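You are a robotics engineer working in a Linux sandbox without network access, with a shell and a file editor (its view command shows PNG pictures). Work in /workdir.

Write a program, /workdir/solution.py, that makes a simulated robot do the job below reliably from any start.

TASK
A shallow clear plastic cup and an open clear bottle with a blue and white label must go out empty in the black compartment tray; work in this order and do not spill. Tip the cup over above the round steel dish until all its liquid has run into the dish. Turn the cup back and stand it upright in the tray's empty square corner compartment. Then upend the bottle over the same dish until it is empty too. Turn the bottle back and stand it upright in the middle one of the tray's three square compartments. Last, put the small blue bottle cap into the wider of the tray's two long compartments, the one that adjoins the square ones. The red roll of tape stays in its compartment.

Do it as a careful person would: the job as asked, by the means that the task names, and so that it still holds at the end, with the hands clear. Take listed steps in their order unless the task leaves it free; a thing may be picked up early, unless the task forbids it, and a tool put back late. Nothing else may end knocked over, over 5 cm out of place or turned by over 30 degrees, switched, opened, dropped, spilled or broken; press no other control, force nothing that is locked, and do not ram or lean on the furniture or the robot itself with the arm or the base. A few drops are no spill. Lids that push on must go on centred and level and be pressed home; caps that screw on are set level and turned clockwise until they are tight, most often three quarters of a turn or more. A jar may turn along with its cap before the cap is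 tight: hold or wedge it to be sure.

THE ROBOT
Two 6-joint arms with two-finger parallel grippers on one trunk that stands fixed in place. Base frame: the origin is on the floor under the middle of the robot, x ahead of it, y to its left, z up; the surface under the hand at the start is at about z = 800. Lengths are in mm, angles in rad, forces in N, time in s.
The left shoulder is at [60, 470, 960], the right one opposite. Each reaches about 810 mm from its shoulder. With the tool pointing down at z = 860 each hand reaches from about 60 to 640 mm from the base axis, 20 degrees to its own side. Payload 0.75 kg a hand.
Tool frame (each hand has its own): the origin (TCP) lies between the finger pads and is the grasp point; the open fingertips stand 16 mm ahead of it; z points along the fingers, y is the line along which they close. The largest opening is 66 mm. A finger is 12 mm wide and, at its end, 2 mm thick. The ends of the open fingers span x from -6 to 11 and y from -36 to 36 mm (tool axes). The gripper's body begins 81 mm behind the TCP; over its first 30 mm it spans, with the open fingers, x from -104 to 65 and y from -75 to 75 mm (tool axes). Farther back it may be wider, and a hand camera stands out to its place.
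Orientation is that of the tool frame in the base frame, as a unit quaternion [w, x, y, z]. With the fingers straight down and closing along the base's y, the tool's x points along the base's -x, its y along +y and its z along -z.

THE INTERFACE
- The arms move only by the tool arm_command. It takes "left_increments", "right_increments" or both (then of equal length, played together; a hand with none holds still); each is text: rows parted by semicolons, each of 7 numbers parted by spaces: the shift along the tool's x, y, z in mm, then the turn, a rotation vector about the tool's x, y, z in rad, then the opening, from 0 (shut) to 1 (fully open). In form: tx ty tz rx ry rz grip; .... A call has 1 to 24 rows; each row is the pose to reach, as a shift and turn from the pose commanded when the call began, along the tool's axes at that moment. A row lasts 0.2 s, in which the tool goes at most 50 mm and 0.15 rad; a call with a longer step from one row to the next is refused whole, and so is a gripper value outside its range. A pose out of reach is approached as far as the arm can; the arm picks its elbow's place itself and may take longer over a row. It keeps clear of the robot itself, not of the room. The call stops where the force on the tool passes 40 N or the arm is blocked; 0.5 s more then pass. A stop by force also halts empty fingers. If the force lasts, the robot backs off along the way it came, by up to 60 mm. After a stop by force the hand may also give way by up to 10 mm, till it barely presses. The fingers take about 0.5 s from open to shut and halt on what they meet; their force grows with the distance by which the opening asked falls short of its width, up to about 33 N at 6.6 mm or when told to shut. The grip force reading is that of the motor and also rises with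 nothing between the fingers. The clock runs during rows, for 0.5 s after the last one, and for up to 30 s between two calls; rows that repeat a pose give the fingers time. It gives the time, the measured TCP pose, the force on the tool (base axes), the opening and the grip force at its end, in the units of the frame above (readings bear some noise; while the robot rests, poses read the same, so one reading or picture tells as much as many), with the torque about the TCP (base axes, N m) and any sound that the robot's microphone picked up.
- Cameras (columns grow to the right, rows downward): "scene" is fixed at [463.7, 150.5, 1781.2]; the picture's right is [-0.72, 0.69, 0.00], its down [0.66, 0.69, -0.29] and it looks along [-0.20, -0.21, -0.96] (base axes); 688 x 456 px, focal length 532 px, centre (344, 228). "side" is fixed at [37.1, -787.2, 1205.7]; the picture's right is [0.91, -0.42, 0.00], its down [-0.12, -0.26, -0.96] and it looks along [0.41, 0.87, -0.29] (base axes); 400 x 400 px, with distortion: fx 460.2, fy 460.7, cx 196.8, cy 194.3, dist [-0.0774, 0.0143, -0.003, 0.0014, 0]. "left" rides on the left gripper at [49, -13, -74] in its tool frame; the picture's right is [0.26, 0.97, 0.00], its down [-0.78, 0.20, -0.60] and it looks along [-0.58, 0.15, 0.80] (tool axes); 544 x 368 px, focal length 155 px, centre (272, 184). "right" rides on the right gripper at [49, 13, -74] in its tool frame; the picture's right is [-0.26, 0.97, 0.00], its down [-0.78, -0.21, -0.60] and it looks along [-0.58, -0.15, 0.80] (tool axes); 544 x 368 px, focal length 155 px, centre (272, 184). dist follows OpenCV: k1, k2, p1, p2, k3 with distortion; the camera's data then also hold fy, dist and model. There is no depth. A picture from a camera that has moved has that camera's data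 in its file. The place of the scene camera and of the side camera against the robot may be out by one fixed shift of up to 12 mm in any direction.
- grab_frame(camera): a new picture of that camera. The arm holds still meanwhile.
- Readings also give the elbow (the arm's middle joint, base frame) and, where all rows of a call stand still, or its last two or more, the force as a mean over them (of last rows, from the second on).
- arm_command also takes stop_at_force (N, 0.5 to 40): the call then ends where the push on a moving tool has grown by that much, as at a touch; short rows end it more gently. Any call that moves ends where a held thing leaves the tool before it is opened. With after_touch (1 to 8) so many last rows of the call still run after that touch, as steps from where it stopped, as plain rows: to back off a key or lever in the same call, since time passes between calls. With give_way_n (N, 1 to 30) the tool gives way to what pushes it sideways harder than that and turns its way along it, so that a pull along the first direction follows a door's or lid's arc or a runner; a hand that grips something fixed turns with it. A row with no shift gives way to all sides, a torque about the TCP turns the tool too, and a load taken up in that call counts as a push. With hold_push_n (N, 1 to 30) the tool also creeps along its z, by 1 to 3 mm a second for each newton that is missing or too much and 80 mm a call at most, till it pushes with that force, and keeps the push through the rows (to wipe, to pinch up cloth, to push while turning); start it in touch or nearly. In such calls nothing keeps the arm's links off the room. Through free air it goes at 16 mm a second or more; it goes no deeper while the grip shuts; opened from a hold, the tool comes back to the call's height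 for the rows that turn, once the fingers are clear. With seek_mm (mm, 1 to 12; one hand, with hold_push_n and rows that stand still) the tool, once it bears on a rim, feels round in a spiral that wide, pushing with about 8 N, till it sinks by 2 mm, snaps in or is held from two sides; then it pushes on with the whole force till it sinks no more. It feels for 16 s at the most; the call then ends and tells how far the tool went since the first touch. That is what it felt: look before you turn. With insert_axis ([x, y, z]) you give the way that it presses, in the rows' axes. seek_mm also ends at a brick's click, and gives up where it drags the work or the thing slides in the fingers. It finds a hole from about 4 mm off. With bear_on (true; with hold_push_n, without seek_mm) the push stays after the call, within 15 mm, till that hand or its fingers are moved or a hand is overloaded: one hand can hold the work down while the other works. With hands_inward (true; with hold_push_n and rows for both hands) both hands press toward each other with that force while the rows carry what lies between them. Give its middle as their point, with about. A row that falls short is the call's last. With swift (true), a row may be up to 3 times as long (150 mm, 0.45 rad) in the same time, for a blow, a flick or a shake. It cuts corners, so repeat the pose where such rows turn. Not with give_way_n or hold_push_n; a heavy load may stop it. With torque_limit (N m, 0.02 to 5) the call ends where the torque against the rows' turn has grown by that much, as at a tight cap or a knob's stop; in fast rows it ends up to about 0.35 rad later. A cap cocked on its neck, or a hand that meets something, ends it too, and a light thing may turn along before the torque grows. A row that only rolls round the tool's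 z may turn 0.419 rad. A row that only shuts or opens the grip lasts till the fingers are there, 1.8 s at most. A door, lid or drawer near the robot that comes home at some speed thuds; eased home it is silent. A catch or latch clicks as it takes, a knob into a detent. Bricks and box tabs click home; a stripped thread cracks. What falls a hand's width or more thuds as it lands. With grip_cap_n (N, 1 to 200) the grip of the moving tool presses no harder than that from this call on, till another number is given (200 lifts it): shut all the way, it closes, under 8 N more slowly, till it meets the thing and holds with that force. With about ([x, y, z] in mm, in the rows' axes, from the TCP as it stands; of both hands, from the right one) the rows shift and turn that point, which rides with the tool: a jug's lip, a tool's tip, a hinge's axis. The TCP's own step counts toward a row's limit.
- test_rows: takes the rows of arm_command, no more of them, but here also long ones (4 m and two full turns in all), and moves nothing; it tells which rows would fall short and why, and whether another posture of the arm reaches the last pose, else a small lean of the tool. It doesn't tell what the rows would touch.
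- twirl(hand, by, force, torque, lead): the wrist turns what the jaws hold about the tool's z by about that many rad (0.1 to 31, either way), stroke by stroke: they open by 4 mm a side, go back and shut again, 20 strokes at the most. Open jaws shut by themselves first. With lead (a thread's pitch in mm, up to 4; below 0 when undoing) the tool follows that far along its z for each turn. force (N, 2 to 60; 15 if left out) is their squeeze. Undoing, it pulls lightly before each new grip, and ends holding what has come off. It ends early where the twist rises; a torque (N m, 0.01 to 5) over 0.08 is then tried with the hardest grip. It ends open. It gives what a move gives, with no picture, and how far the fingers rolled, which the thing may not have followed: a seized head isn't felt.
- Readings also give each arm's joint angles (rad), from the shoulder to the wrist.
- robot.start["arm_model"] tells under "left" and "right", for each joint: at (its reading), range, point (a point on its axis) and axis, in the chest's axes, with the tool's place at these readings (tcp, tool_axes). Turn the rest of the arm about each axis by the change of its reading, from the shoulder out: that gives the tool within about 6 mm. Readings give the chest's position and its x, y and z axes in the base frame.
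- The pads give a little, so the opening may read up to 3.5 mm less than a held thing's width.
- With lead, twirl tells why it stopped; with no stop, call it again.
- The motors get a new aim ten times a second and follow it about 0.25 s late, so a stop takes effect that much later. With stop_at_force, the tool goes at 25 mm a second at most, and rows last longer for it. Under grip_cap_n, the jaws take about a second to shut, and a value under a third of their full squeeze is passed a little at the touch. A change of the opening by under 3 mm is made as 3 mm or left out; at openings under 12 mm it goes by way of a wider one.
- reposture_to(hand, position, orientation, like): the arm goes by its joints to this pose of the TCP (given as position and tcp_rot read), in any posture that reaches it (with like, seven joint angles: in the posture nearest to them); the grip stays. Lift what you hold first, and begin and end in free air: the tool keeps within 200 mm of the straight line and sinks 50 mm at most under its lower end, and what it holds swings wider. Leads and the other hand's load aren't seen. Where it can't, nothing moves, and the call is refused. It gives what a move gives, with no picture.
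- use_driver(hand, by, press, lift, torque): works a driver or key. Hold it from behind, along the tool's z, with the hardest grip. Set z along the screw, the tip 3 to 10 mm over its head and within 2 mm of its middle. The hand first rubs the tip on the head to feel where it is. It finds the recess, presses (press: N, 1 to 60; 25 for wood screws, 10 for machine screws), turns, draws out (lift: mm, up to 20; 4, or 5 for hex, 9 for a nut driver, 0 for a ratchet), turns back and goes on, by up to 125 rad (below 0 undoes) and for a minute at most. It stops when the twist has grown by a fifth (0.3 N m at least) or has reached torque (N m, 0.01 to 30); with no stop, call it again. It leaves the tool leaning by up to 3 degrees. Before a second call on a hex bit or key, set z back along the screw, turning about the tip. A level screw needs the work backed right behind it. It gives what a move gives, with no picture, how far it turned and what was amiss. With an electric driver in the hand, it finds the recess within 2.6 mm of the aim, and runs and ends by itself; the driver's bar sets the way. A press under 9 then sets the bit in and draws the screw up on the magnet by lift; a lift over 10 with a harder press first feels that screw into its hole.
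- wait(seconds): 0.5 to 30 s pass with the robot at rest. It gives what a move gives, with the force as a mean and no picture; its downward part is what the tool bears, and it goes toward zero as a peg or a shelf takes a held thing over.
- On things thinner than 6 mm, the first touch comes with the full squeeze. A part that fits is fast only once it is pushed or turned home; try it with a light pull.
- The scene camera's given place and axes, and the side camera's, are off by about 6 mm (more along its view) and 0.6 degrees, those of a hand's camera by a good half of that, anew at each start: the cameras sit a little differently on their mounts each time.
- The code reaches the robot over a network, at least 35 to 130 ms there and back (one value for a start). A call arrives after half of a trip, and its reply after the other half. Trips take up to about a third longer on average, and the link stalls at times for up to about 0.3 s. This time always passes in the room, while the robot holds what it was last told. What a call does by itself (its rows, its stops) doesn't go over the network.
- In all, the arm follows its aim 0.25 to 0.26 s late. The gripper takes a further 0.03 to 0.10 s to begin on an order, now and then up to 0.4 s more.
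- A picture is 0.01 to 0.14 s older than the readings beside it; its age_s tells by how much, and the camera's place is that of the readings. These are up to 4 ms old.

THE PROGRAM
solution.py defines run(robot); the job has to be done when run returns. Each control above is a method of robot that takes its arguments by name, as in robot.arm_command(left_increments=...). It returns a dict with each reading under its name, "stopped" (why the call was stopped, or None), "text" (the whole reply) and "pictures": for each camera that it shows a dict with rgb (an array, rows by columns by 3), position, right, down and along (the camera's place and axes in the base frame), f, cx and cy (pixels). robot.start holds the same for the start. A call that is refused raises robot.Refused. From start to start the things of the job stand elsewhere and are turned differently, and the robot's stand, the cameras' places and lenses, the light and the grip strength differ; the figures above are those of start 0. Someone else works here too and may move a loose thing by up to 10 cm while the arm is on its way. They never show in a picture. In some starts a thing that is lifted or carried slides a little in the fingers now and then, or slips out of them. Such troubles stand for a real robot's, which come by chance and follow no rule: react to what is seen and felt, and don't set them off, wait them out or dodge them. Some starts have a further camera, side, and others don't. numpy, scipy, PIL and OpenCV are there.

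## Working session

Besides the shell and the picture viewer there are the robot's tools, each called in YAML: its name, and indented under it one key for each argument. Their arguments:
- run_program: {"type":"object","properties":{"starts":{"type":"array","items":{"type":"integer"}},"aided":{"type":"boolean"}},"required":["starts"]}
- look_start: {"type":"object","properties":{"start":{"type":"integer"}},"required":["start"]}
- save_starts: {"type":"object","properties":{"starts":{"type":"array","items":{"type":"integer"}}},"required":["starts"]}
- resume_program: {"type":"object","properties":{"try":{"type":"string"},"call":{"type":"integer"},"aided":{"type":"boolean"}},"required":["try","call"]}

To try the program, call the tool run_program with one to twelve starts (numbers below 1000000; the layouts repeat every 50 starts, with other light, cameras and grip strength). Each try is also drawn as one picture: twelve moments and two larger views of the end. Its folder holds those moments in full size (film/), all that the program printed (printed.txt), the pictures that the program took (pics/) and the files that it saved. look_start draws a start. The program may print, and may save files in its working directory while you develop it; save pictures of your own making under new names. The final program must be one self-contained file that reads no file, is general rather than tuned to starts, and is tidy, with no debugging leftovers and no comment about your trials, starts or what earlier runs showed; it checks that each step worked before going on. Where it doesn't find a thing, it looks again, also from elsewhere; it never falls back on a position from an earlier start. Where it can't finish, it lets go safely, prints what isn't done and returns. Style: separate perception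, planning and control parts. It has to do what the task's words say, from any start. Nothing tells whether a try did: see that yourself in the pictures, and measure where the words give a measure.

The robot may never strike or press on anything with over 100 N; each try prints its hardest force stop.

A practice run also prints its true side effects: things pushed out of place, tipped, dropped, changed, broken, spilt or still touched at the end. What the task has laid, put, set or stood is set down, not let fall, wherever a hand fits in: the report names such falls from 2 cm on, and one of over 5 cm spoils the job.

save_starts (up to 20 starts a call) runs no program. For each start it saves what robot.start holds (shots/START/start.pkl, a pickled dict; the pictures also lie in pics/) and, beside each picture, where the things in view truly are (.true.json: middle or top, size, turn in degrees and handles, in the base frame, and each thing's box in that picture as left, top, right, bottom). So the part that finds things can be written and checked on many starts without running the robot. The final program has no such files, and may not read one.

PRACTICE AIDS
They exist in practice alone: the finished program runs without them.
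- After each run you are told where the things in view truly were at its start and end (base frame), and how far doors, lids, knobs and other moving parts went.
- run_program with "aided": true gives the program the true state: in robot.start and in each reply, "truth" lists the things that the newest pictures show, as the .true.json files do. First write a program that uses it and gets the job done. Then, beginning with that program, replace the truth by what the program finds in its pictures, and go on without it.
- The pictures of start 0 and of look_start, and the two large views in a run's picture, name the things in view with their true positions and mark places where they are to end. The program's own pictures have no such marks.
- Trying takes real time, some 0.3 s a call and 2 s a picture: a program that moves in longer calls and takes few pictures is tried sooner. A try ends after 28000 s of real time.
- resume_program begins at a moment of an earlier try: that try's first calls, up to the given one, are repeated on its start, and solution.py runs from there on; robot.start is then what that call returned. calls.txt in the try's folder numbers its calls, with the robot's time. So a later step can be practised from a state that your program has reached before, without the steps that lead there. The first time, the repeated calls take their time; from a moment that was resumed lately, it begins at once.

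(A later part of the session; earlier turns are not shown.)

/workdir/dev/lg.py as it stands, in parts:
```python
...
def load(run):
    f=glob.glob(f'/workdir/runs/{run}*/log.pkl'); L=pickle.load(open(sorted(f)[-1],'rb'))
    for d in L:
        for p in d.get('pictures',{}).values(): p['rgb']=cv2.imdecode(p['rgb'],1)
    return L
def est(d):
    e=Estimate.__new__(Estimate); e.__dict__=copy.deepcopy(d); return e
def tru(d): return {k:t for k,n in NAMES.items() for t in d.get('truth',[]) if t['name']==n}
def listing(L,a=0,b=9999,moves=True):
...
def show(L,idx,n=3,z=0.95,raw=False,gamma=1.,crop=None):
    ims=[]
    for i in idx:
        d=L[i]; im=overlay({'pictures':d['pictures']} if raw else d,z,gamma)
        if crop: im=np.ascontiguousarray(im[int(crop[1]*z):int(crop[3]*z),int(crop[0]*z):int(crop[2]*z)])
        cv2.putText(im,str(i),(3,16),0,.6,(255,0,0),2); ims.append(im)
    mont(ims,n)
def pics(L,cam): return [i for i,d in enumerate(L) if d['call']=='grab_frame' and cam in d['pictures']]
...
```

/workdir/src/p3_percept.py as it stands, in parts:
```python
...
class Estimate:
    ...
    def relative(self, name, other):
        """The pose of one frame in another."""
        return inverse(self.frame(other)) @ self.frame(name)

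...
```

```bash
cd /workdir; cat src/p7_control.py src/p8_job.py dev/wrap.py dev/lg.py dev/ed.py dev/build.sh; ls runs
```

```text
# ======================================================================================
# Control
# ======================================================================================

class Blocked(Exception):
    """A move was stopped."""


class Arm:
    """Moves one arm along true joint angles, making up for its offsets, its sag and its friction."""

    SAG = np.array([0, 4.1, 1.4, 15, 9, 0]) * 1e-3          # rad per N m
    DRAG = np.array([3, 0, 0, 2, 3.5, 3.5]) * 1e-3          # rad
    LOAD_DRAG = np.array([0, 3.1, 2.0, 0, 0, 0]) * 1e-3     # rad per N m
    NEAR_ENOUGH = np.array([1, 1, 1.5, 4, 3, 5]) * 1e-3     # rad

    def __init__(self, robot, estimate, hand):
        self.robot, self.estimate, self.hand = robot, estimate, hand
        self.gap, self.trims = FULL_GAP, np.zeros((3, 6))
        self.command = self.read_pose(robot.start)

    def read_pose(self, reply):
        w, x, y, z = reply[self.hand + "_tcp_rot"]
        return pose(reply[self.hand + "_position"], Rotation.from_quat([x, y, z, w]).as_matrix())

    @property
    def joints(self):
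        return self.estimate.true_joints(self.hand)

    @property
    def tool(self):
        return self.estimate.frame(self.hand)

    @property
    def width(self):
        return self.estimate.gaps[self.hand]

    def take_reply(self, reply):
        self.estimate.note(reply)
        if reply["stopped"]:
            self.command = self.read_pose(reply)
            raise Blocked("the %s arm was stopped: %s" % (self.hand, reply["stopped"]))

    def reposture(self, joints):
        """Let the robot find its own way to a posture; for use in free air."""
        self.command = forward(self.hand, joints)
        x, y, z, w = Rotation.from_matrix(self.command[:3, :3]).as_quat().tolist()
        self.take_reply(self.robot.reposture_to(hand=self.hand, position=self.command[:3, 3].tolist(),
                                                orientation=[w, x, y, z], like=np.insert(joints, 2, 0).tolist()))

    def send(self, poses, **options):
        """Command these poses, one to a row, with more rows where a step would be too long."""
        rows = [self.command]
        for aim in poses:
            distance, angle = apart(rows[-1], aim)
            rows += list(blend(rows[-1], aim, np.linspace(0, 1, 2 + int(max(distance / 48, angle / 0.14)))[1:]))
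        for first in range(1, len(rows), 24):
            steps = inverse(self.command) @ np.array(rows[first:first + 24])
            numbers = np.c_[steps[:, :3, 3], turn_vector(steps[:, :3, :3]), np.full(len(steps), self.gap / FULL_GAP)]
            text = "; ".join(" ".join("%.5f" % number for number in row) for row in numbers)
            reply = self.robot.arm_command(**{self.hand + "_increments": text}, **options)
            self.command = rows[first + len(steps) - 1]
            self.take_reply(reply)

    def paced(self, path, speed):
        """The joint angles for each row along a path, with a gentle start and end."""
        tools = forward(self.hand, path)
        distances, angles = apart(tools[1:], tools[:-1])
        rows = np.max([distances / 30, angles / 0.1, np.abs(np.diff(path, axis=0)).max(1) / 0.12], 0) / speed
        marks = np.r_[0, np.cumsum(rows + 1e-6)]
        shares = np.linspace(0, 1, 3 + int(1.3 * marks[-1]))[1:]
        shares = shares - 0.5 * np.sin(2 * np.pi * shares) / (2 * np.pi)
        return np.stack([np.interp(shares * marks[-1], marks, column) for column in path.T], 1)

    def commands(self, aims):
        """The poses to command for these joint angles, and the way in which each joint moves last."""
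        commands, reached = [], self.joints
        for aim in aims:
            ways = np.where(np.abs(aim - reached) > self.NEAR_ENOUGH, np.sign(aim - reached), 0).astype(int)
            reached = np.where(ways != 0, aim, reached)
            loads = joint_loads(self.hand, aim)
            lead = ways * (self.DRAG + self.LOAD_DRAG * np.abs(loads)) - self.SAG * loads + self.trims[ways, range(6)]
            commands.append(aim - self.estimate.offsets(self.hand) + lead)
        return forward(self.hand, np.array(commands)), ways

    def follow(self, path, speed=1.0, touching=False):
        """Go along a path of joint angles. Unless something is touched, learn from how far short it falls."""
        poses, ways = self.commands(self.paced(np.array([self.joints, *path]), speed))
        self.send([*poses, poses[-1]])
        miss = reach(self.hand, forward(self.hand, path[-1]), self.joints) - self.joints
        if np.abs(miss).max() > 0.15:
            raise Blocked("the %s arm didn't get to its aim" % self.hand)
        if not touching:
            self.trims[ways, range(6)] = np.clip(self.trims[ways, range(6)] + 0.6 * miss * (ways != 0), -0.01, 0.01)

    def go(self, tool, speed=0.4, tolerance=1.6, touching=False):
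        """Go straight to a tool pose, and correct until it is reached."""
        for _ in range(1 if touching else 4):
            self.follow(straight_path(self.hand, self.joints, tool)[1:], speed, touching)
            distance, angle = apart(self.tool, tool)
            if distance < tolerance and angle < 0.02 * tolerance:
                break

    def rest(self, seconds=0.2, **options):
        """Hold still, with the joints' friction unloaded."""
        poses, _ = self.commands([self.joints])
        self.send([poses[0]] * round(seconds / 0.2), **options)

    def jaws(self, gap, force=200):
        self.gap = gap
        self.rest(1.4, grip_cap_n=force)


# ======================================================================================
# The job
# ======================================================================================

PARK = np.array([0, -0.3, 1.7, 0, 1.5, 0])


class Job:
    def __init__(self, robot):
        self.eyes = Eyes(robot)
        self.estimate = self.eyes.estimate
        self.arms = {hand: Arm(robot, self.estimate, hand) for hand in HANDS}

    def travel(self, arm, joints, speed=1.0):
        name = self.estimate.held_by(arm.hand)
        thing = self.estimate.relative(name, arm.hand) if name else None
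        path = plan_transit(Obstacles(self.estimate, arm.hand), arm.joints, joints,
                            tip_balls(max(arm.gap, arm.width), name, thing), thing[:3, 2] if name else None)
        arm.follow(path[1:], speed)

    def pick(self, arm, name, grip):
        estimate = self.estimate
        plan = plan_pick(Obstacles(estimate, arm.hand), name, estimate.frame(name)[:3, 3], grip)
        axes = (plan.tool[-1] @ grip.thing)[:3, :3]

        def aim(back):
            return pose(estimate.frame(name)[:3, 3] + back * axes @ grip.back, axes) @ inverse(grip.thing)

        self.travel(arm, plan.joints[0])
        self.eyes.look(arm.hand)
        arm.jaws(grip.gap)
        for back in (STAND_OFF[name], 0.6 * STAND_OFF[name], 0):
            arm.go(aim(back))
            self.eyes.look(arm.hand)
        arm.go(aim(0))
        arm.jaws(0)
        note("gripped", name, arm.width)
        self.eyes.take(name, arm.hand, grip.thing)
        self.eyes.look(arm.hand)
        arm.go(shifted(arm.tool, 30 * Z), tolerance=4)
        self.eyes.look(arm.hand)

    def pour(self, arm, name):
        estimate = self.estimate
        plan = plan_pour(Obstacles(estimate, arm.hand), name, estimate.frame("dish")[:3, 3],
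                         estimate.relative(name, arm.hand), arm.width)
        self.travel(arm, plan.joints[0], 0.7)
        self.eyes.look(arm.hand)
        if name == "cup":
            arm.follow(plan.joints, 0.8)
        else:
            arm.follow(plan.joints[:10], 0.8)
            for k in (10, 11, 12, 13):
                arm.follow(plan.joints[k:k + 1], 0.4)
                snap(arm.hand, "side")
            arm.follow(plan.joints[14:], 0.6)
        arm.rest(3)
        snap(arm.hand, "side", "scene")
        arm.follow(plan.joints[::-1], 0.8)
        self.eyes.look(arm.hand)

    def place(self, arm, name):
        estimate = self.estimate
        plan = plan_place(Obstacles(estimate, arm.hand), name, goal_frames(name, estimate.frame("tray"), self.eyes.tape_end),
                          estimate.relative(name, arm.hand), arm.width)
        goal = inverse(estimate.frame("tray")) @ plan.tool[-1] @ estimate.relative(name, arm.hand)

        def aim(up):
            return shifted(estimate.frame("tray") @ goal, up * Z) @ estimate.relative(arm.hand, name)

        self.travel(arm, plan.joints[0])
        for up in (HOVER, 36, 15):
            self.eyes.look(arm.hand)
            arm.go(aim(up))
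            snap("side")
        arm.go(aim(0), touching=True)
        snap(arm.hand, "side", "scene")
        arm.jaws(min(arm.width + 11, FULL_GAP) if name != "bottle" else FULL_GAP)
        back = estimate.frame(name)[:3, :3] @ self.grip.back
        estimate.attach(name, "bench", estimate.relative("tray", "bench") @ goal, [3, 3, 1, 0.03, 0.03, 0])
        snap(arm.hand, "side")
        arm.go(shifted(arm.tool, STAND_OFF[name] * back), tolerance=5)
        snap(arm.hand, "side")

    def run(self):
        for hand in HANDS[::-1]:
            self.arms[hand].reposture(PARK)
        self.eyes.survey()
        for hand in HANDS:
            self.eyes.look(hand)
        for name in ("cup", "bottle"):
            hand, self.grip = choose_grip(self.estimate, name, self.eyes.tape_end)
            arm = self.arms[hand]
            self.pick(arm, name, self.grip)
            self.pour(arm, name)
            self.place(arm, name)
            self.travel(arm, PARK)
            arm.jaws(FULL_GAP)
            self.eyes.survey()


def run(robot):
    Job(robot).run()


# ---- development only ----
import pickle, traceback
LOG, DEV = [], {}
def note(*a): LOG.append(dict(call='note', text=' '.join(str(np.round(x, 2)) if isinstance(x, (float, np.ndarray)) else str(x) for x in a)))
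def snap(*cams):
    for c in cams:
        try: DEV['robot'].grab_frame(camera=c)
        except Exception: pass
class Logged:
    def __init__(s, robot):
        s._r, s.Refused = robot, robot.Refused
        s.start = s._add('start', {}, robot.start)
    def _add(s, name, kw, r):
        d = {k: v for k, v in r.items() if k not in ('pictures', 'arm_model')}
        d['call'], d['kw'] = name, kw
        if name in ('start', 'grab_frame'):
            d['pictures'] = {c: dict(p, rgb=cv2.imencode('.png', p['rgb'])[1]) for c, p in r['pictures'].items()}
        if 'est' in DEV and name == 'grab_frame': d['est'] = copy.deepcopy(DEV['est'].__dict__)
        LOG.append(d)
        return {k: v for k, v in r.items() if k != 'truth'}
    def __getattr__(s, name):
        return lambda **kw: s._add(name, kw, getattr(s._r, name)(**kw))
_init, _fit, _follow, _run = Estimate.__init__, Eyes.fit, Arm.follow, run
def _i(s, start): _init(s, start); DEV['est'] = s
def _f(s, picture, *a, **k):
    m = _fit(s, picture, *a, **k)
    [d for d in LOG if d['call'] == 'grab_frame' and picture.camera in d['pictures']][-1].update(post=copy.deepcopy(s.estimate.__dict__), match=dict(m._asdict(), mean=0, covariance=0))
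    return m
def _w(s, path, *a, **k):
    _follow(s, path, *a, **k); LOG[-1].update(hand=s.hand, miss=path[-1] - s.joints, off=s.tool[:3, 3] - forward(s.hand, path[-1])[:3, 3], goal=path[-1])
Estimate.__init__, Eyes.fit, Arm.follow = _i, _f, _w
def run(robot):
    DEV['robot'] = Logged(robot)
    try: _run(DEV['robot'])
    except Exception: print(traceback.format_exc()[-900:])
    finally: pickle.dump(LOG, open('log.pkl', 'wb'))
from off import *
def load(run):
    f=glob.glob(f'/workdir/runs/{run}*/log.pkl'); L=pickle.load(open(sorted(f)[-1],'rb'))
    for d in L:
        for p in d.get('pictures',{}).values(): p['rgb']=cv2.imdecode(p['rgb'],1)
    return L
def est(d):
    e=Estimate.__new__(Estimate); e.__dict__=copy.deepcopy(d); return e
def tru(d): return {k:t for k,n in NAMES.items() for t in d.get('truth',[]) if t['name']==n}
def listing(L,a=0,b=9999,moves=True):
    for i,d in enumerate(L):
        if not a<=i<=b: continue
        if d['call']=='note': print(i,'##',d['text'])
        elif d['call']=='grab_frame':
            c=list(d['pictures'])[0]
            if 'post' in d:
                e=est(d['post']); T=tru(d); m=d['match']; s=''
                for k in THINGS:
                    if k in m['shares']:
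                        s+=f" {k} {m['shares'][k]:.2f}/{m['counts'][k]}"
                        if k in T: s+=str((apply(e.frame(k),np.array([[0,0,T[k]['size'][2]/2]]))[0]-T[k]['centre']).round().astype(int)).replace('  ',' ')
                print(i,c,s, '%.2f'%m['shares'][c] if c in m['shares'] else '')
        elif 'miss' in d and moves: print(i,'  t%.0f'%d['t'],d['hand'][0],d['off'].round(1),(d['miss']*1e3).round().astype(int),'F%.0f'%np.linalg.norm(d[d['hand']+'_wrist_force']),'g%.1f'%d[d['hand']+'_finger_gap'])
        if d.get('stopped'): print(i,'STOP',d['stopped'])
def overlay(d,z=1.4,gamma=1.):
    c,p=list(d['pictures'].items())[0]; rgb=np.uint8(255*(p['rgb']/255.)**gamma)
    if c=='side' or 'post' not in d: return cv2.resize(rgb,None,fx=z,fy=z,interpolation=cv2.INTER_CUBIC)
    e=est(d['post']); return draw(Matcher(e,Picture(c,p),list(d['match']['shares'])),rgb,z)
def show(L,idx,n=3,z=0.95,raw=False,gamma=1.,crop=None):
    ims=[]
    for i in idx:
        d=L[i]; im=overlay({'pictures':d['pictures']} if raw else d,z,gamma)
        if crop: im=np.ascontiguousarray(im[int(crop[1]*z):int(crop[3]*z),int(crop[0]*z):int(crop[2]*z)])
        cv2.putText(im,str(i),(3,16),0,.6,(255,0,0),2); ims.append(im)
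    mont(ims,n)
def pics(L,cam): return [i for i,d in enumerate(L) if d['call']=='grab_frame' and cam in d['pictures']]
if __name__=='__main__':
    L=load(sys.argv[1]); listing(L,*map(int,sys.argv[2:]))
def sub(f,*pairs):
    f='/workdir/src/'+f+'.py'; s=open(f).read()
    for a,b in zip(pairs[::2],pairs[1::2]):
        assert a in s,(f,a); s=s.replace(a,b)
    open(f,'w').write(s)
def cut(f,a,b,new):
    f='/workdir/src/'+f+'.py'; s=open(f).read(); i=s.index(a); j=s.index(b,i) if b else len(s)
    open(f,'w').write(s[:i]+new+s[j:])
#!/bin/bash
cd /workdir; cat src/p[0-9]*.py > solution.py; [ "$1" = final ] || cat dev/wrap.py >> solution.py; python -c "import solution" && wc -l solution.py
003_start0
004_start0
004_start4
004_start6
005_start6
006_start4
007_start4
```

```bash
cd /workdir/dev; cat off.py; export OMP_NUM_THREADS=1 OPENBLAS_NUM_THREADS=1; python -c "
from lg import *
L=load('007'); listing(L,0,999,False)
show(L,[86,89,92,95,99,104],3,0.95,raw=True)
"
```

```text
import pickle, sys, glob, time
exec(''.join(open(f).read() for f in sorted(glob.glob('/workdir/src/p[0-9]*.py'))))
np.set_printoptions(precision=2,suppress=True,linewidth=200)
NAMES={'tray':'parts tray','dish':'steel dish','cap':'lid','cup':'clear scrap cup','bottle':'alcohol bottle'}
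def true_xy(tr): return {k:np.array(t['centre'][:2]) for k,n in NAMES.items() for t in tr if t['name']==n}
def mont(ims,n,f='/workdir/dev/m1.png'):
    ims=list(ims); H=max(i.shape[0] for i in ims); W=max(i.shape[1] for i in ims)
    ims=[cv2.copyMakeBorder(i,0,H-i.shape[0],0,W-i.shape[1],0) for i in ims]
    while len(ims)%n: ims.append(ims[0]*0)
    cv2.imwrite(f,np.vstack([np.hstack(ims[j:j+n]) for j in range(0,len(ims),n)])[...,::-1])
def draw(m,rgb,z=2,mask=False):
    im=rgb.copy()
    if mask: im[m.hidden]=im[m.hidden]//2+np.uint8([60,0,0])
    im=cv2.resize(im,None,fx=z,fy=z,interpolation=cv2.INTER_CUBIC); views=m.views(m.estimate.mean)
    for name,edge in m.tracks:
        u,n,s=m.picture.trace(edge,views[name]); st=m.picture.strength(edge.cue,u,n,s)
        for p,a in zip(u,st): cv2.circle(im,tuple(((p+.5)*z-.5).round().astype(int).tolist()),1,(0,255,0) if a>.35 else (255,0,255),-1)
    return im
def truth_est(start,W,s=.35):
    e=Estimate(start); e.reset('bench',[0]*6)
    for k,p in W.items(): e.attach(k,'bench',pose([*p,0]),[s,s,0,0,0,.001*(k=='tray')])
    e.attach('tape','tray',pose([-38,-74,4]),[.3,.3,0,0,0,0]); e.attach('front','bench',pose([W['tray'][0]-105,0,0]),[1,0,0,0,0,0]); e.attach('cup pool','cup',pose(CUP_POOL[1]*Z),[0,0,3,0,0,0]); e.attach('bottle pool','bottle',pose(BOTTLE_POOL[1]*Z),[0,0,4,0,0,0])
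    return e
def frames(run):
    L=pickle.load(open(f'/workdir/runs/{run}/log.pkl','rb')); last=None; out=[]
    for i,d in enumerate(L):
        if 'left_position' in d: last=d
        if d['call']=='grab_frame':
            for c,p in d['pictures'].items(): out.append((i,c,p,last))
    return L,out
def replay(run,stop=999,verbose=False,names=('tray','tape','dish','cap','cup','cup pool','bottle','bottle pool','front')):
    L,F=frames(run); e=truth_est(L[0],true_xy(L[0]['truth'])); out=[]
    for i,c,p,r in F:
        if c=='side' or i>stop: continue
        e.note(r); e.age_play(); pic=Picture(c,p); t=time.time()
        m=Matcher(e,pic,[*names]+([c] if c in HANDS and e.gaps[c]>15 else [])); res=m.match(); e.mean,e.covariance=res.mean,res.covariance
        if verbose: print(i,c,'%.1fs'%(time.time()-t),'%.0f'%res.score,' '.join(f'{k}:{res.shares[k]:.2f}/{res.counts[k]}' for k in sorted(res.shares)))
        out.append(dict(i=i,c=c,p=p,pic=pic,m=m,res=res,cam=e.frame(c+' camera'),fr={k:e.frame(k) for k in names},im=draw(m,p['rgb'],1.5,True),q=e.joints.get(c),gap=e.gaps.get(c)))
    return e,out
3 scene  tray 1.00/62 cup 1.00/48[9 1 1] bottle 0.98/57[7 2 0] cap 1.00/16[9 2 0] dish 0.91/56[10 2 0] 
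4 left  cup 0.81/31[5 1 1] bottle 0.43/74[4 2 1] cap 0.94/16[5 3 1] 0.86
5 right  tray 0.95/21 1.00
7 left  cup 0.89/56[-3 2 1] bottle 0.71/66[-4 3 0] cap 1.00/8[-3 4 0] 0.78
12 left  cup 0.86/56[-3 2 1] bottle 0.92/37[-4 3 0] cap 1.00/11[-3 3 0] 0.92
17 left  cup 0.86/49[-4 2 1] bottle 0.51/39[-4 3 1] cap 1.00/6[-3 3 1] 0.94
19 left  cup 0.91/43[-3 2 0] bottle 0.47/40[-4 3 0] dish 1.00/2[-2 2 0] 0.94
22 ## gripped cup 3.2
23 left  cup 0.94/31[-4 2 0] cap 1.00/3[-3 3 0] dish 1.00/2[-2 2 0] 
25 left  cup 1.00/31[-4 2 -1] cap 0.82/11[-3 3 0] 
28 left  tray 0.83/6[0 4 1] cup 0.84/31[-2 4 -1] bottle 0.05/19[-3 3 0] cap 0.88/16[-2 3 0] dish 0.61/36[-1 3 0] 
37 left  tray 0.83/6[0 4 1] cup 0.90/31[-3 3 -1] bottle 0.17/18[-3 3 0] cap 0.94/16[-2 3 0] dish 0.75/36[-1 3 1] 
40 left  tray 0.78/32[0 4 1] cup 0.81/31[-1 4 -2] 
43 left  tray 0.78/32[0 3 1] cup 0.74/31[-1 5 -2] 
46 left  tray 0.74/31[0 3 1] cup 0.90/31[-1 4 -1] 
63 scene  tray 0.27/62 cup 0.79/48[ 3 1 -1] bottle 0.98/57[-3 2 0] cap 1.00/16[-2 3 0] dish 0.79/56[-1 2 1] 
66 left  tray 0.89/27 bottle 0.49/72[-2 3 0] cap 0.75/16[-1 3 0] 0.97
70 left  tray 0.93/27 bottle 0.49/72[-2 3 0] cap 1.00/16[-1 3 0] 0.97
72 left  tray 0.74/23 bottle 0.50/72[-2 3 0] cap 0.81/16[-1 3 0] 1.00
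74 left  tray 0.53/17 bottle 0.48/63[-2 3 0] cap 1.00/4[-1 3 0] 0.81
77 ## gripped bottle 51.1
78 left  tray 0.53/17 bottle 0.55/56[-1 3 0] cap 1.00/5[-1 3 0] 
80 left  tray 1.00/10 bottle 0.53/57[2 1 3] 
82 left  tray 0.79/39[2 2 1] cup 0.50/28[ 3 1 -1] bottle 0.58/57[ 2 -2 1] cap 1.00/16[-1 3 0] dish 0.67/15[0 3 0] 
104 left  tray 0.89/37[2 2 0] cup 0.52/27[ 3 1 -1] bottle 0.56/57[ 2 -3 0] cap 1.00/16[-1 3 0] dish 0.56/16[0 3 0] 
107 left  tray 0.73/15[2 2 0] bottle 0.51/57[-2 -2 1] 
111 left  tray 0.79/14[2 2 1] bottle 0.50/56[-3 -2 0] 
114 left  tray 0.80/15[2 2 1] bottle 0.52/56[-2 -2 0] 
131 scene  tray 0.52/62 cup 0.77/48[ 3 2 -1] bottle 0.59/54[-2 2 0] cap 1.00/16[-1 2 0] dish 0.77/56[0 2 0] 
```

View /workdir/dev/m1.png

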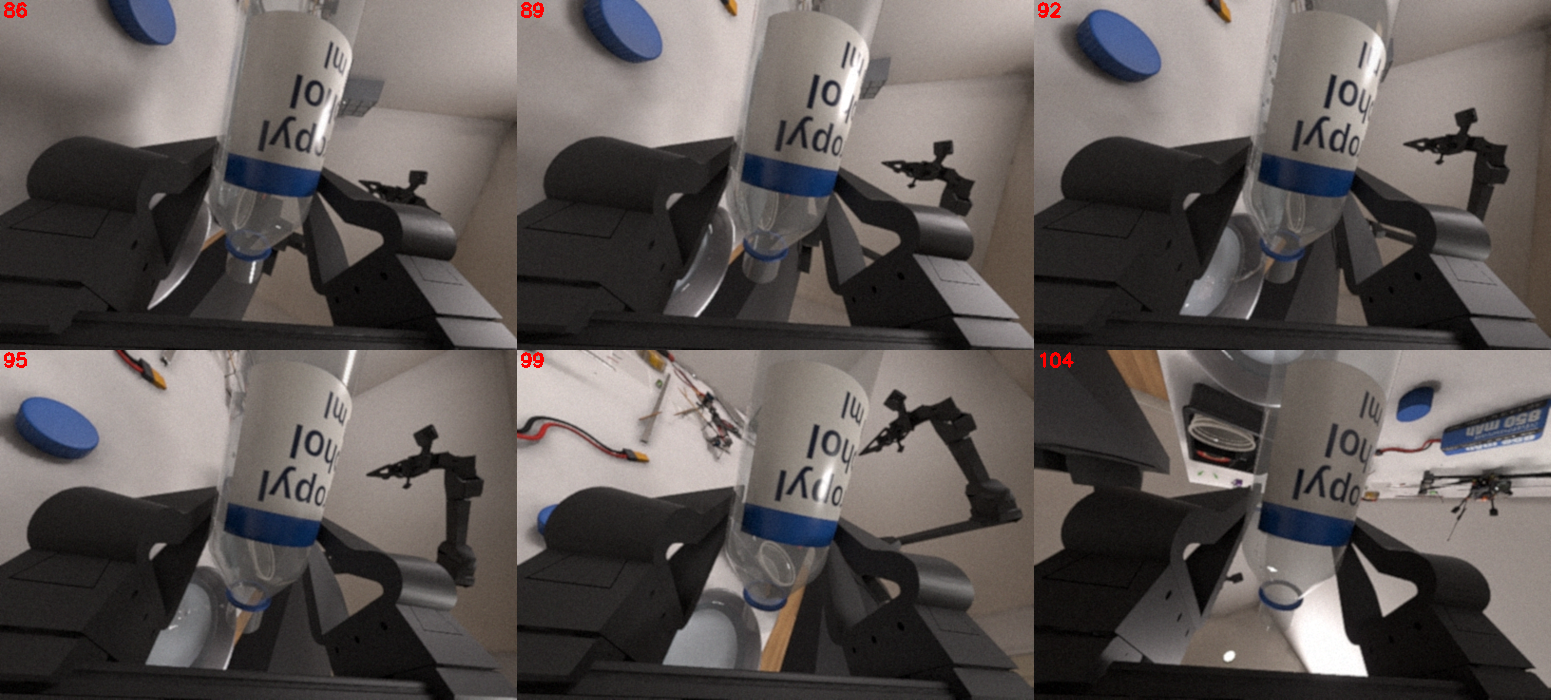

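```bash
cd /workdir/dev; export OMP_NUM_THREADS=1 OPENBLAS_NUM_THREADS=1; python -c "
from lg import *
L=load('007'); s=pics(L,'side'); print(s, pics(L,'scene'))
show(L,[i for i in s if i>85][:10],5,2.2,raw=True,crop=(110,90,260,290))
"; ls ../runs/007_start4 ../runs/007_start4/film; cat ../runs/007_start4/printed.txt
```

```text
[33, 42, 45, 49, 52, 56, 59, 87, 90, 93, 96, 100, 110, 113, 117, 120, 124, 127] [3, 34, 53, 63, 101, 121, 131]
../runs/007_start4:
calls.txt
film
film.png
log.pkl
pics
printed.txt
solution.py

../runs/007_start4/film:
00_0s.png
01_26s.png
02_37s.png
03_61s.png
04_75s.png
05_88s.png
06_106s.png
07_127s.png
08_152s.png
09_176s.png
10_194s.png
11_210s.png
```

View /workdir/dev/m1.png

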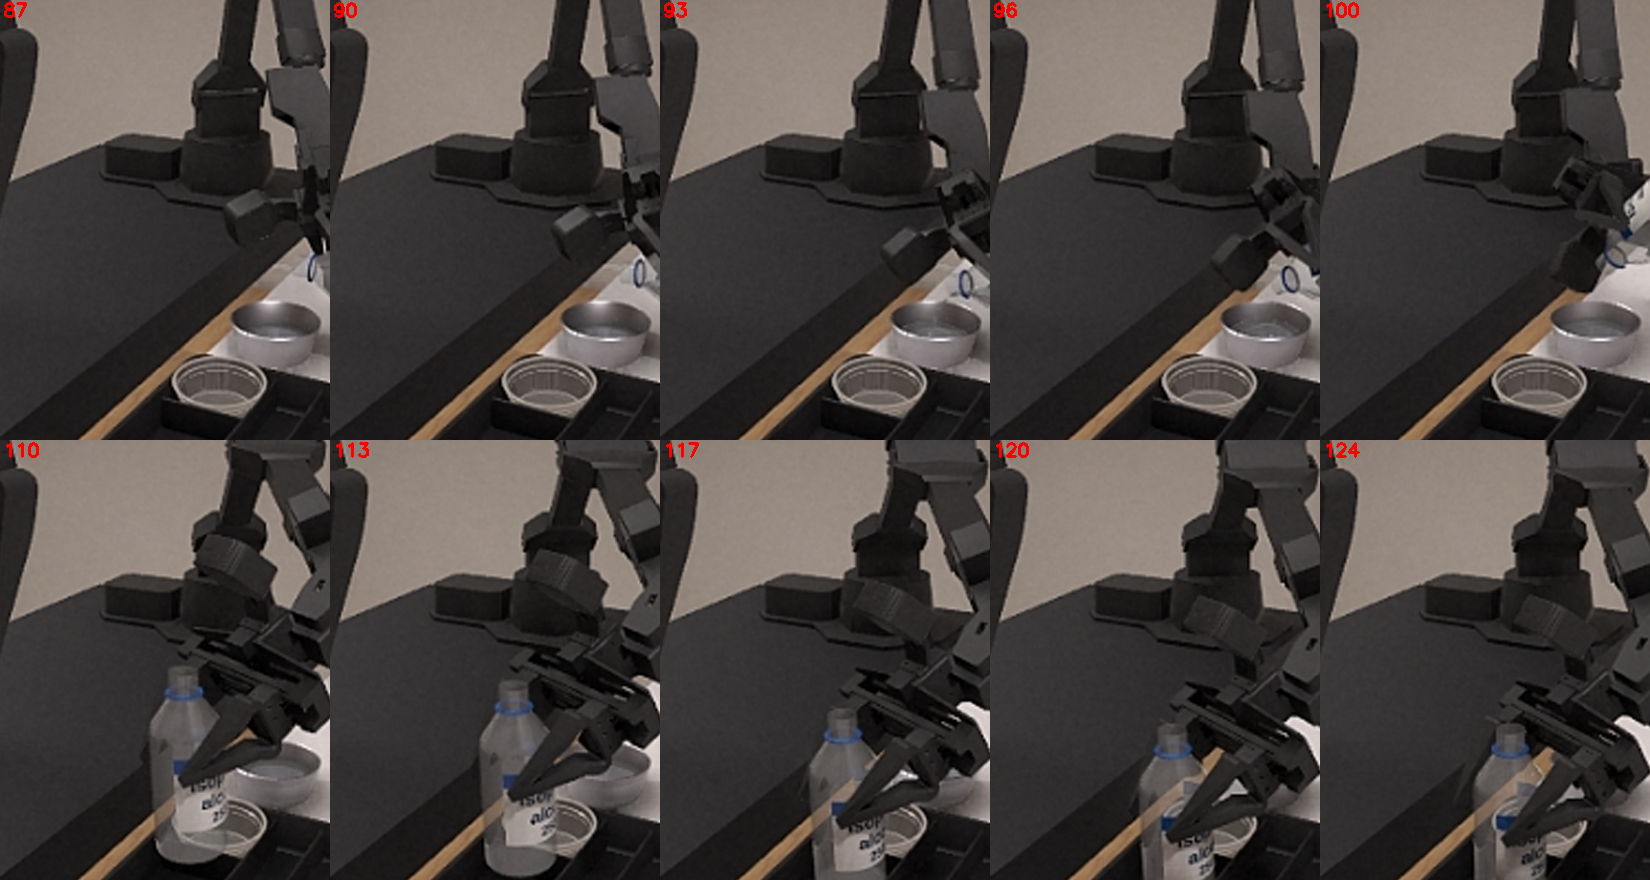

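```bash
cd /workdir/dev; export OMP_NUM_THREADS=1 OPENBLAS_NUM_THREADS=1; python -c "
from lg import *
L=load('007'); listing(L,38,62); listing(L,105,131)
show(L,[46,51,55,58,114,119],3,1.0,gamma=.55)
"
```

```text
39   t83 l [ 0.4 -0.   1.1] [ 0  5 -6 -3 10 -1] F16 g2.5
40 left  tray 0.78/32[0 4 1] cup 0.81/31[-1 4 -2] 
41   t85 l [ 0.5  0.7 -1.2] [ 2 -3  1  1 -3 -6] F5 g2.5
43 left  tray 0.78/32[0 3 1] cup 0.74/31[-1 5 -2] 
44   t86 l [ 0.4 -0.7 -0. ] [-1  0  0  1  5  0] F15 g2.5
46 left  tray 0.74/31[0 3 1] cup 0.90/31[-1 4 -1] 
47   t88 l [ 0.5 -0.8  1.6] [ 1  4 -4 -8  9  3] F5 g2.5
48   t90 l [-0.  -0.2 -0.7] [-2 -3  5  9 -6 -5] F18 g2.5
50   t91 l [ 0.6 -1.9  4.1] [ 0  4  6 -3 -4 -4] F13 g2.5
57   t96 l [ 0.2 -0.8  2.4] [ 1  4 -2 -6  5  3] F15 g13.3
61   t104 l [ 0.2 -1.2 -3.3] [-2 -7 -4 -3 -2  2] F16 g13.3
106   t184 l [ 2.   0.2 -0.5] [  2  -3   6   7  -1 -12] F6 g49.7
107 left  tray 0.73/15[2 2 0] bottle 0.51/57[-2 -2 1] 
108   t186 l [ 0.3 -0.9  1.7] [0 0 5 1 0 2] F25 g49.7
109   t188 l [-0.5  0.2 -0.8] [-1  0 -2  1  0  2] F16 g49.7
111 left  tray 0.79/14[2 2 1] bottle 0.50/56[-3 -2 0] 
112   t190 l [ 0.8 -0.6 -0.3] [ 0 -3  5  1  1 -4] F24 g49.7
114 left  tray 0.80/15[2 2 1] bottle 0.52/56[-2 -2 0] 
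115   t192 l [ 0.4 -1.1  4.1] [-1  5  5  3  1  2] F9 g49.7
116   t193 l [-0.1 -0.5 -0.5] [-1 -3  5  5 -1 -3] F4 g49.7
118   t194 l [-1.1 -0.1  1.5] [-1  3 -1 -1 -3 -7] F7 g49.7
125   t199 l [-1.2 -0.4  2.1] [-3  7 -5  2  5  4] F24 g65.9
129   t207 l [ 1.5  1.  -3.1] [  3 -13   3   0  -5   3] F16 g65.9
131 scene  tray 0.52/62 cup 0.77/48[ 3 2 -1] bottle 0.59/54[-2 2 0] cap 1.00/16[-1 2 0] dish 0.77/56[0 2 0] 
```

View /workdir/dev/m1.png

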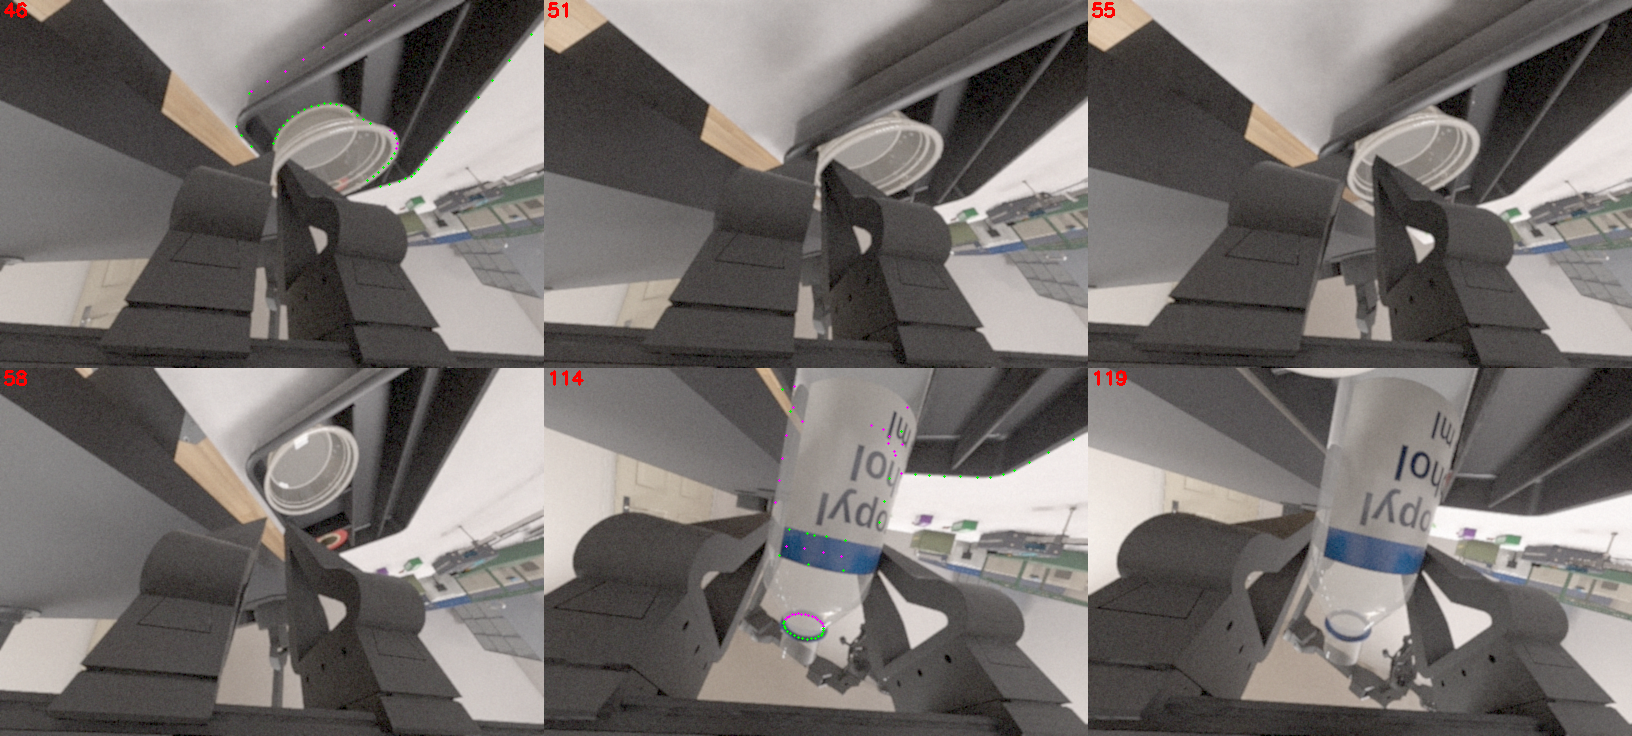

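```bash
cd /workdir/dev; export OMP_NUM_THREADS=1 OPENBLAS_NUM_THREADS=1; python -c "
from lg import *
L=load('007')
for i in (74,78,80,82,104,107,114):
    e=est(L[i]['post']); r=e.relative('bottle','left'); print(i,r[:3,3],r[:3,2], (r@[0,0,85,1])[:3], tru(L[i])['bottle'])
show(L,[74,78,80,82,114],5,2.3,gamma=.7,crop=(215,0,375,330))
"
```

```text
74 [80.73 -0.36 28.27] [-0.92  0.   -0.39] [ 2.4  -0.28 -4.74] {'name': 'alcohol bottle', 'centre': [476.0, 173.0, 874.0], 'size': [56.0, 56.0, 148.0], 'yaw': -176.0, 'tilt': 0, 'foot_top_z': [800.0, 948.0]}
78 [78.43  0.55 29.91] [-0.92 -0.01 -0.4 ] [ 0.64  0.1  -4.35] {'name': 'alcohol bottle', 'centre': [476.0, 173.0, 874.0], 'size': [56.0, 56.0, 148.0], 'yaw': -176.0, 'tilt': 0, 'foot_top_z': [800.0, 948.0]}
80 [74.37 -0.46 35.32] [-0.87  0.01 -0.48] [ 0.02  0.66 -5.85] {'name': 'alcohol bottle', 'centre': [474.0, 175.0, 906.0], 'size': [56.0, 56.0, 148.0], 'yaw': -179.0, 'tilt': 4, 'foot_top_z': [830.0, 983.0]}
82 [74.59  0.15 35.16] [-0.87  0.01 -0.49] [ 0.27  0.79 -6.09] {'name': 'alcohol bottle', 'centre': [315.0, 114.0, 919.0], 'size': [56.0, 56.0, 148.0], 'yaw': 154.0, 'tilt': 8, 'foot_top_z': [841.0, 996.0]}
104 [75.52 -0.39 35.29] [-0.87  0.01 -0.49] [ 1.63  0.67 -6.72] {'name': 'alcohol bottle', 'centre': [310.0, 116.0, 918.0], 'size': [56.0, 56.0, 148.0], 'yaw': 156.0, 'tilt': 8, 'foot_top_z': [840.0, 995.0]}
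107 [75.79 -1.99 35.03] [-0.87  0.03 -0.49] [ 1.81  0.27 -6.77] {'name': 'alcohol bottle', 'centre': [298.0, -124.0, 924.0], 'size': [56.0, 56.0, 148.0], 'yaw': 103.0, 'tilt': 3, 'foot_top_z': [848.0, 1000.0]}
114 [75.69 -2.63 35.1 ] [-0.87  0.03 -0.49] [ 1.84 -0.06 -6.9 ] {'name': 'alcohol bottle', 'centre': [299.0, -125.0, 914.0], 'size': [56.0, 56.0, 148.0], 'yaw': 101.0, 'tilt': 3, 'foot_top_z': [838.0, 990.0]}
```

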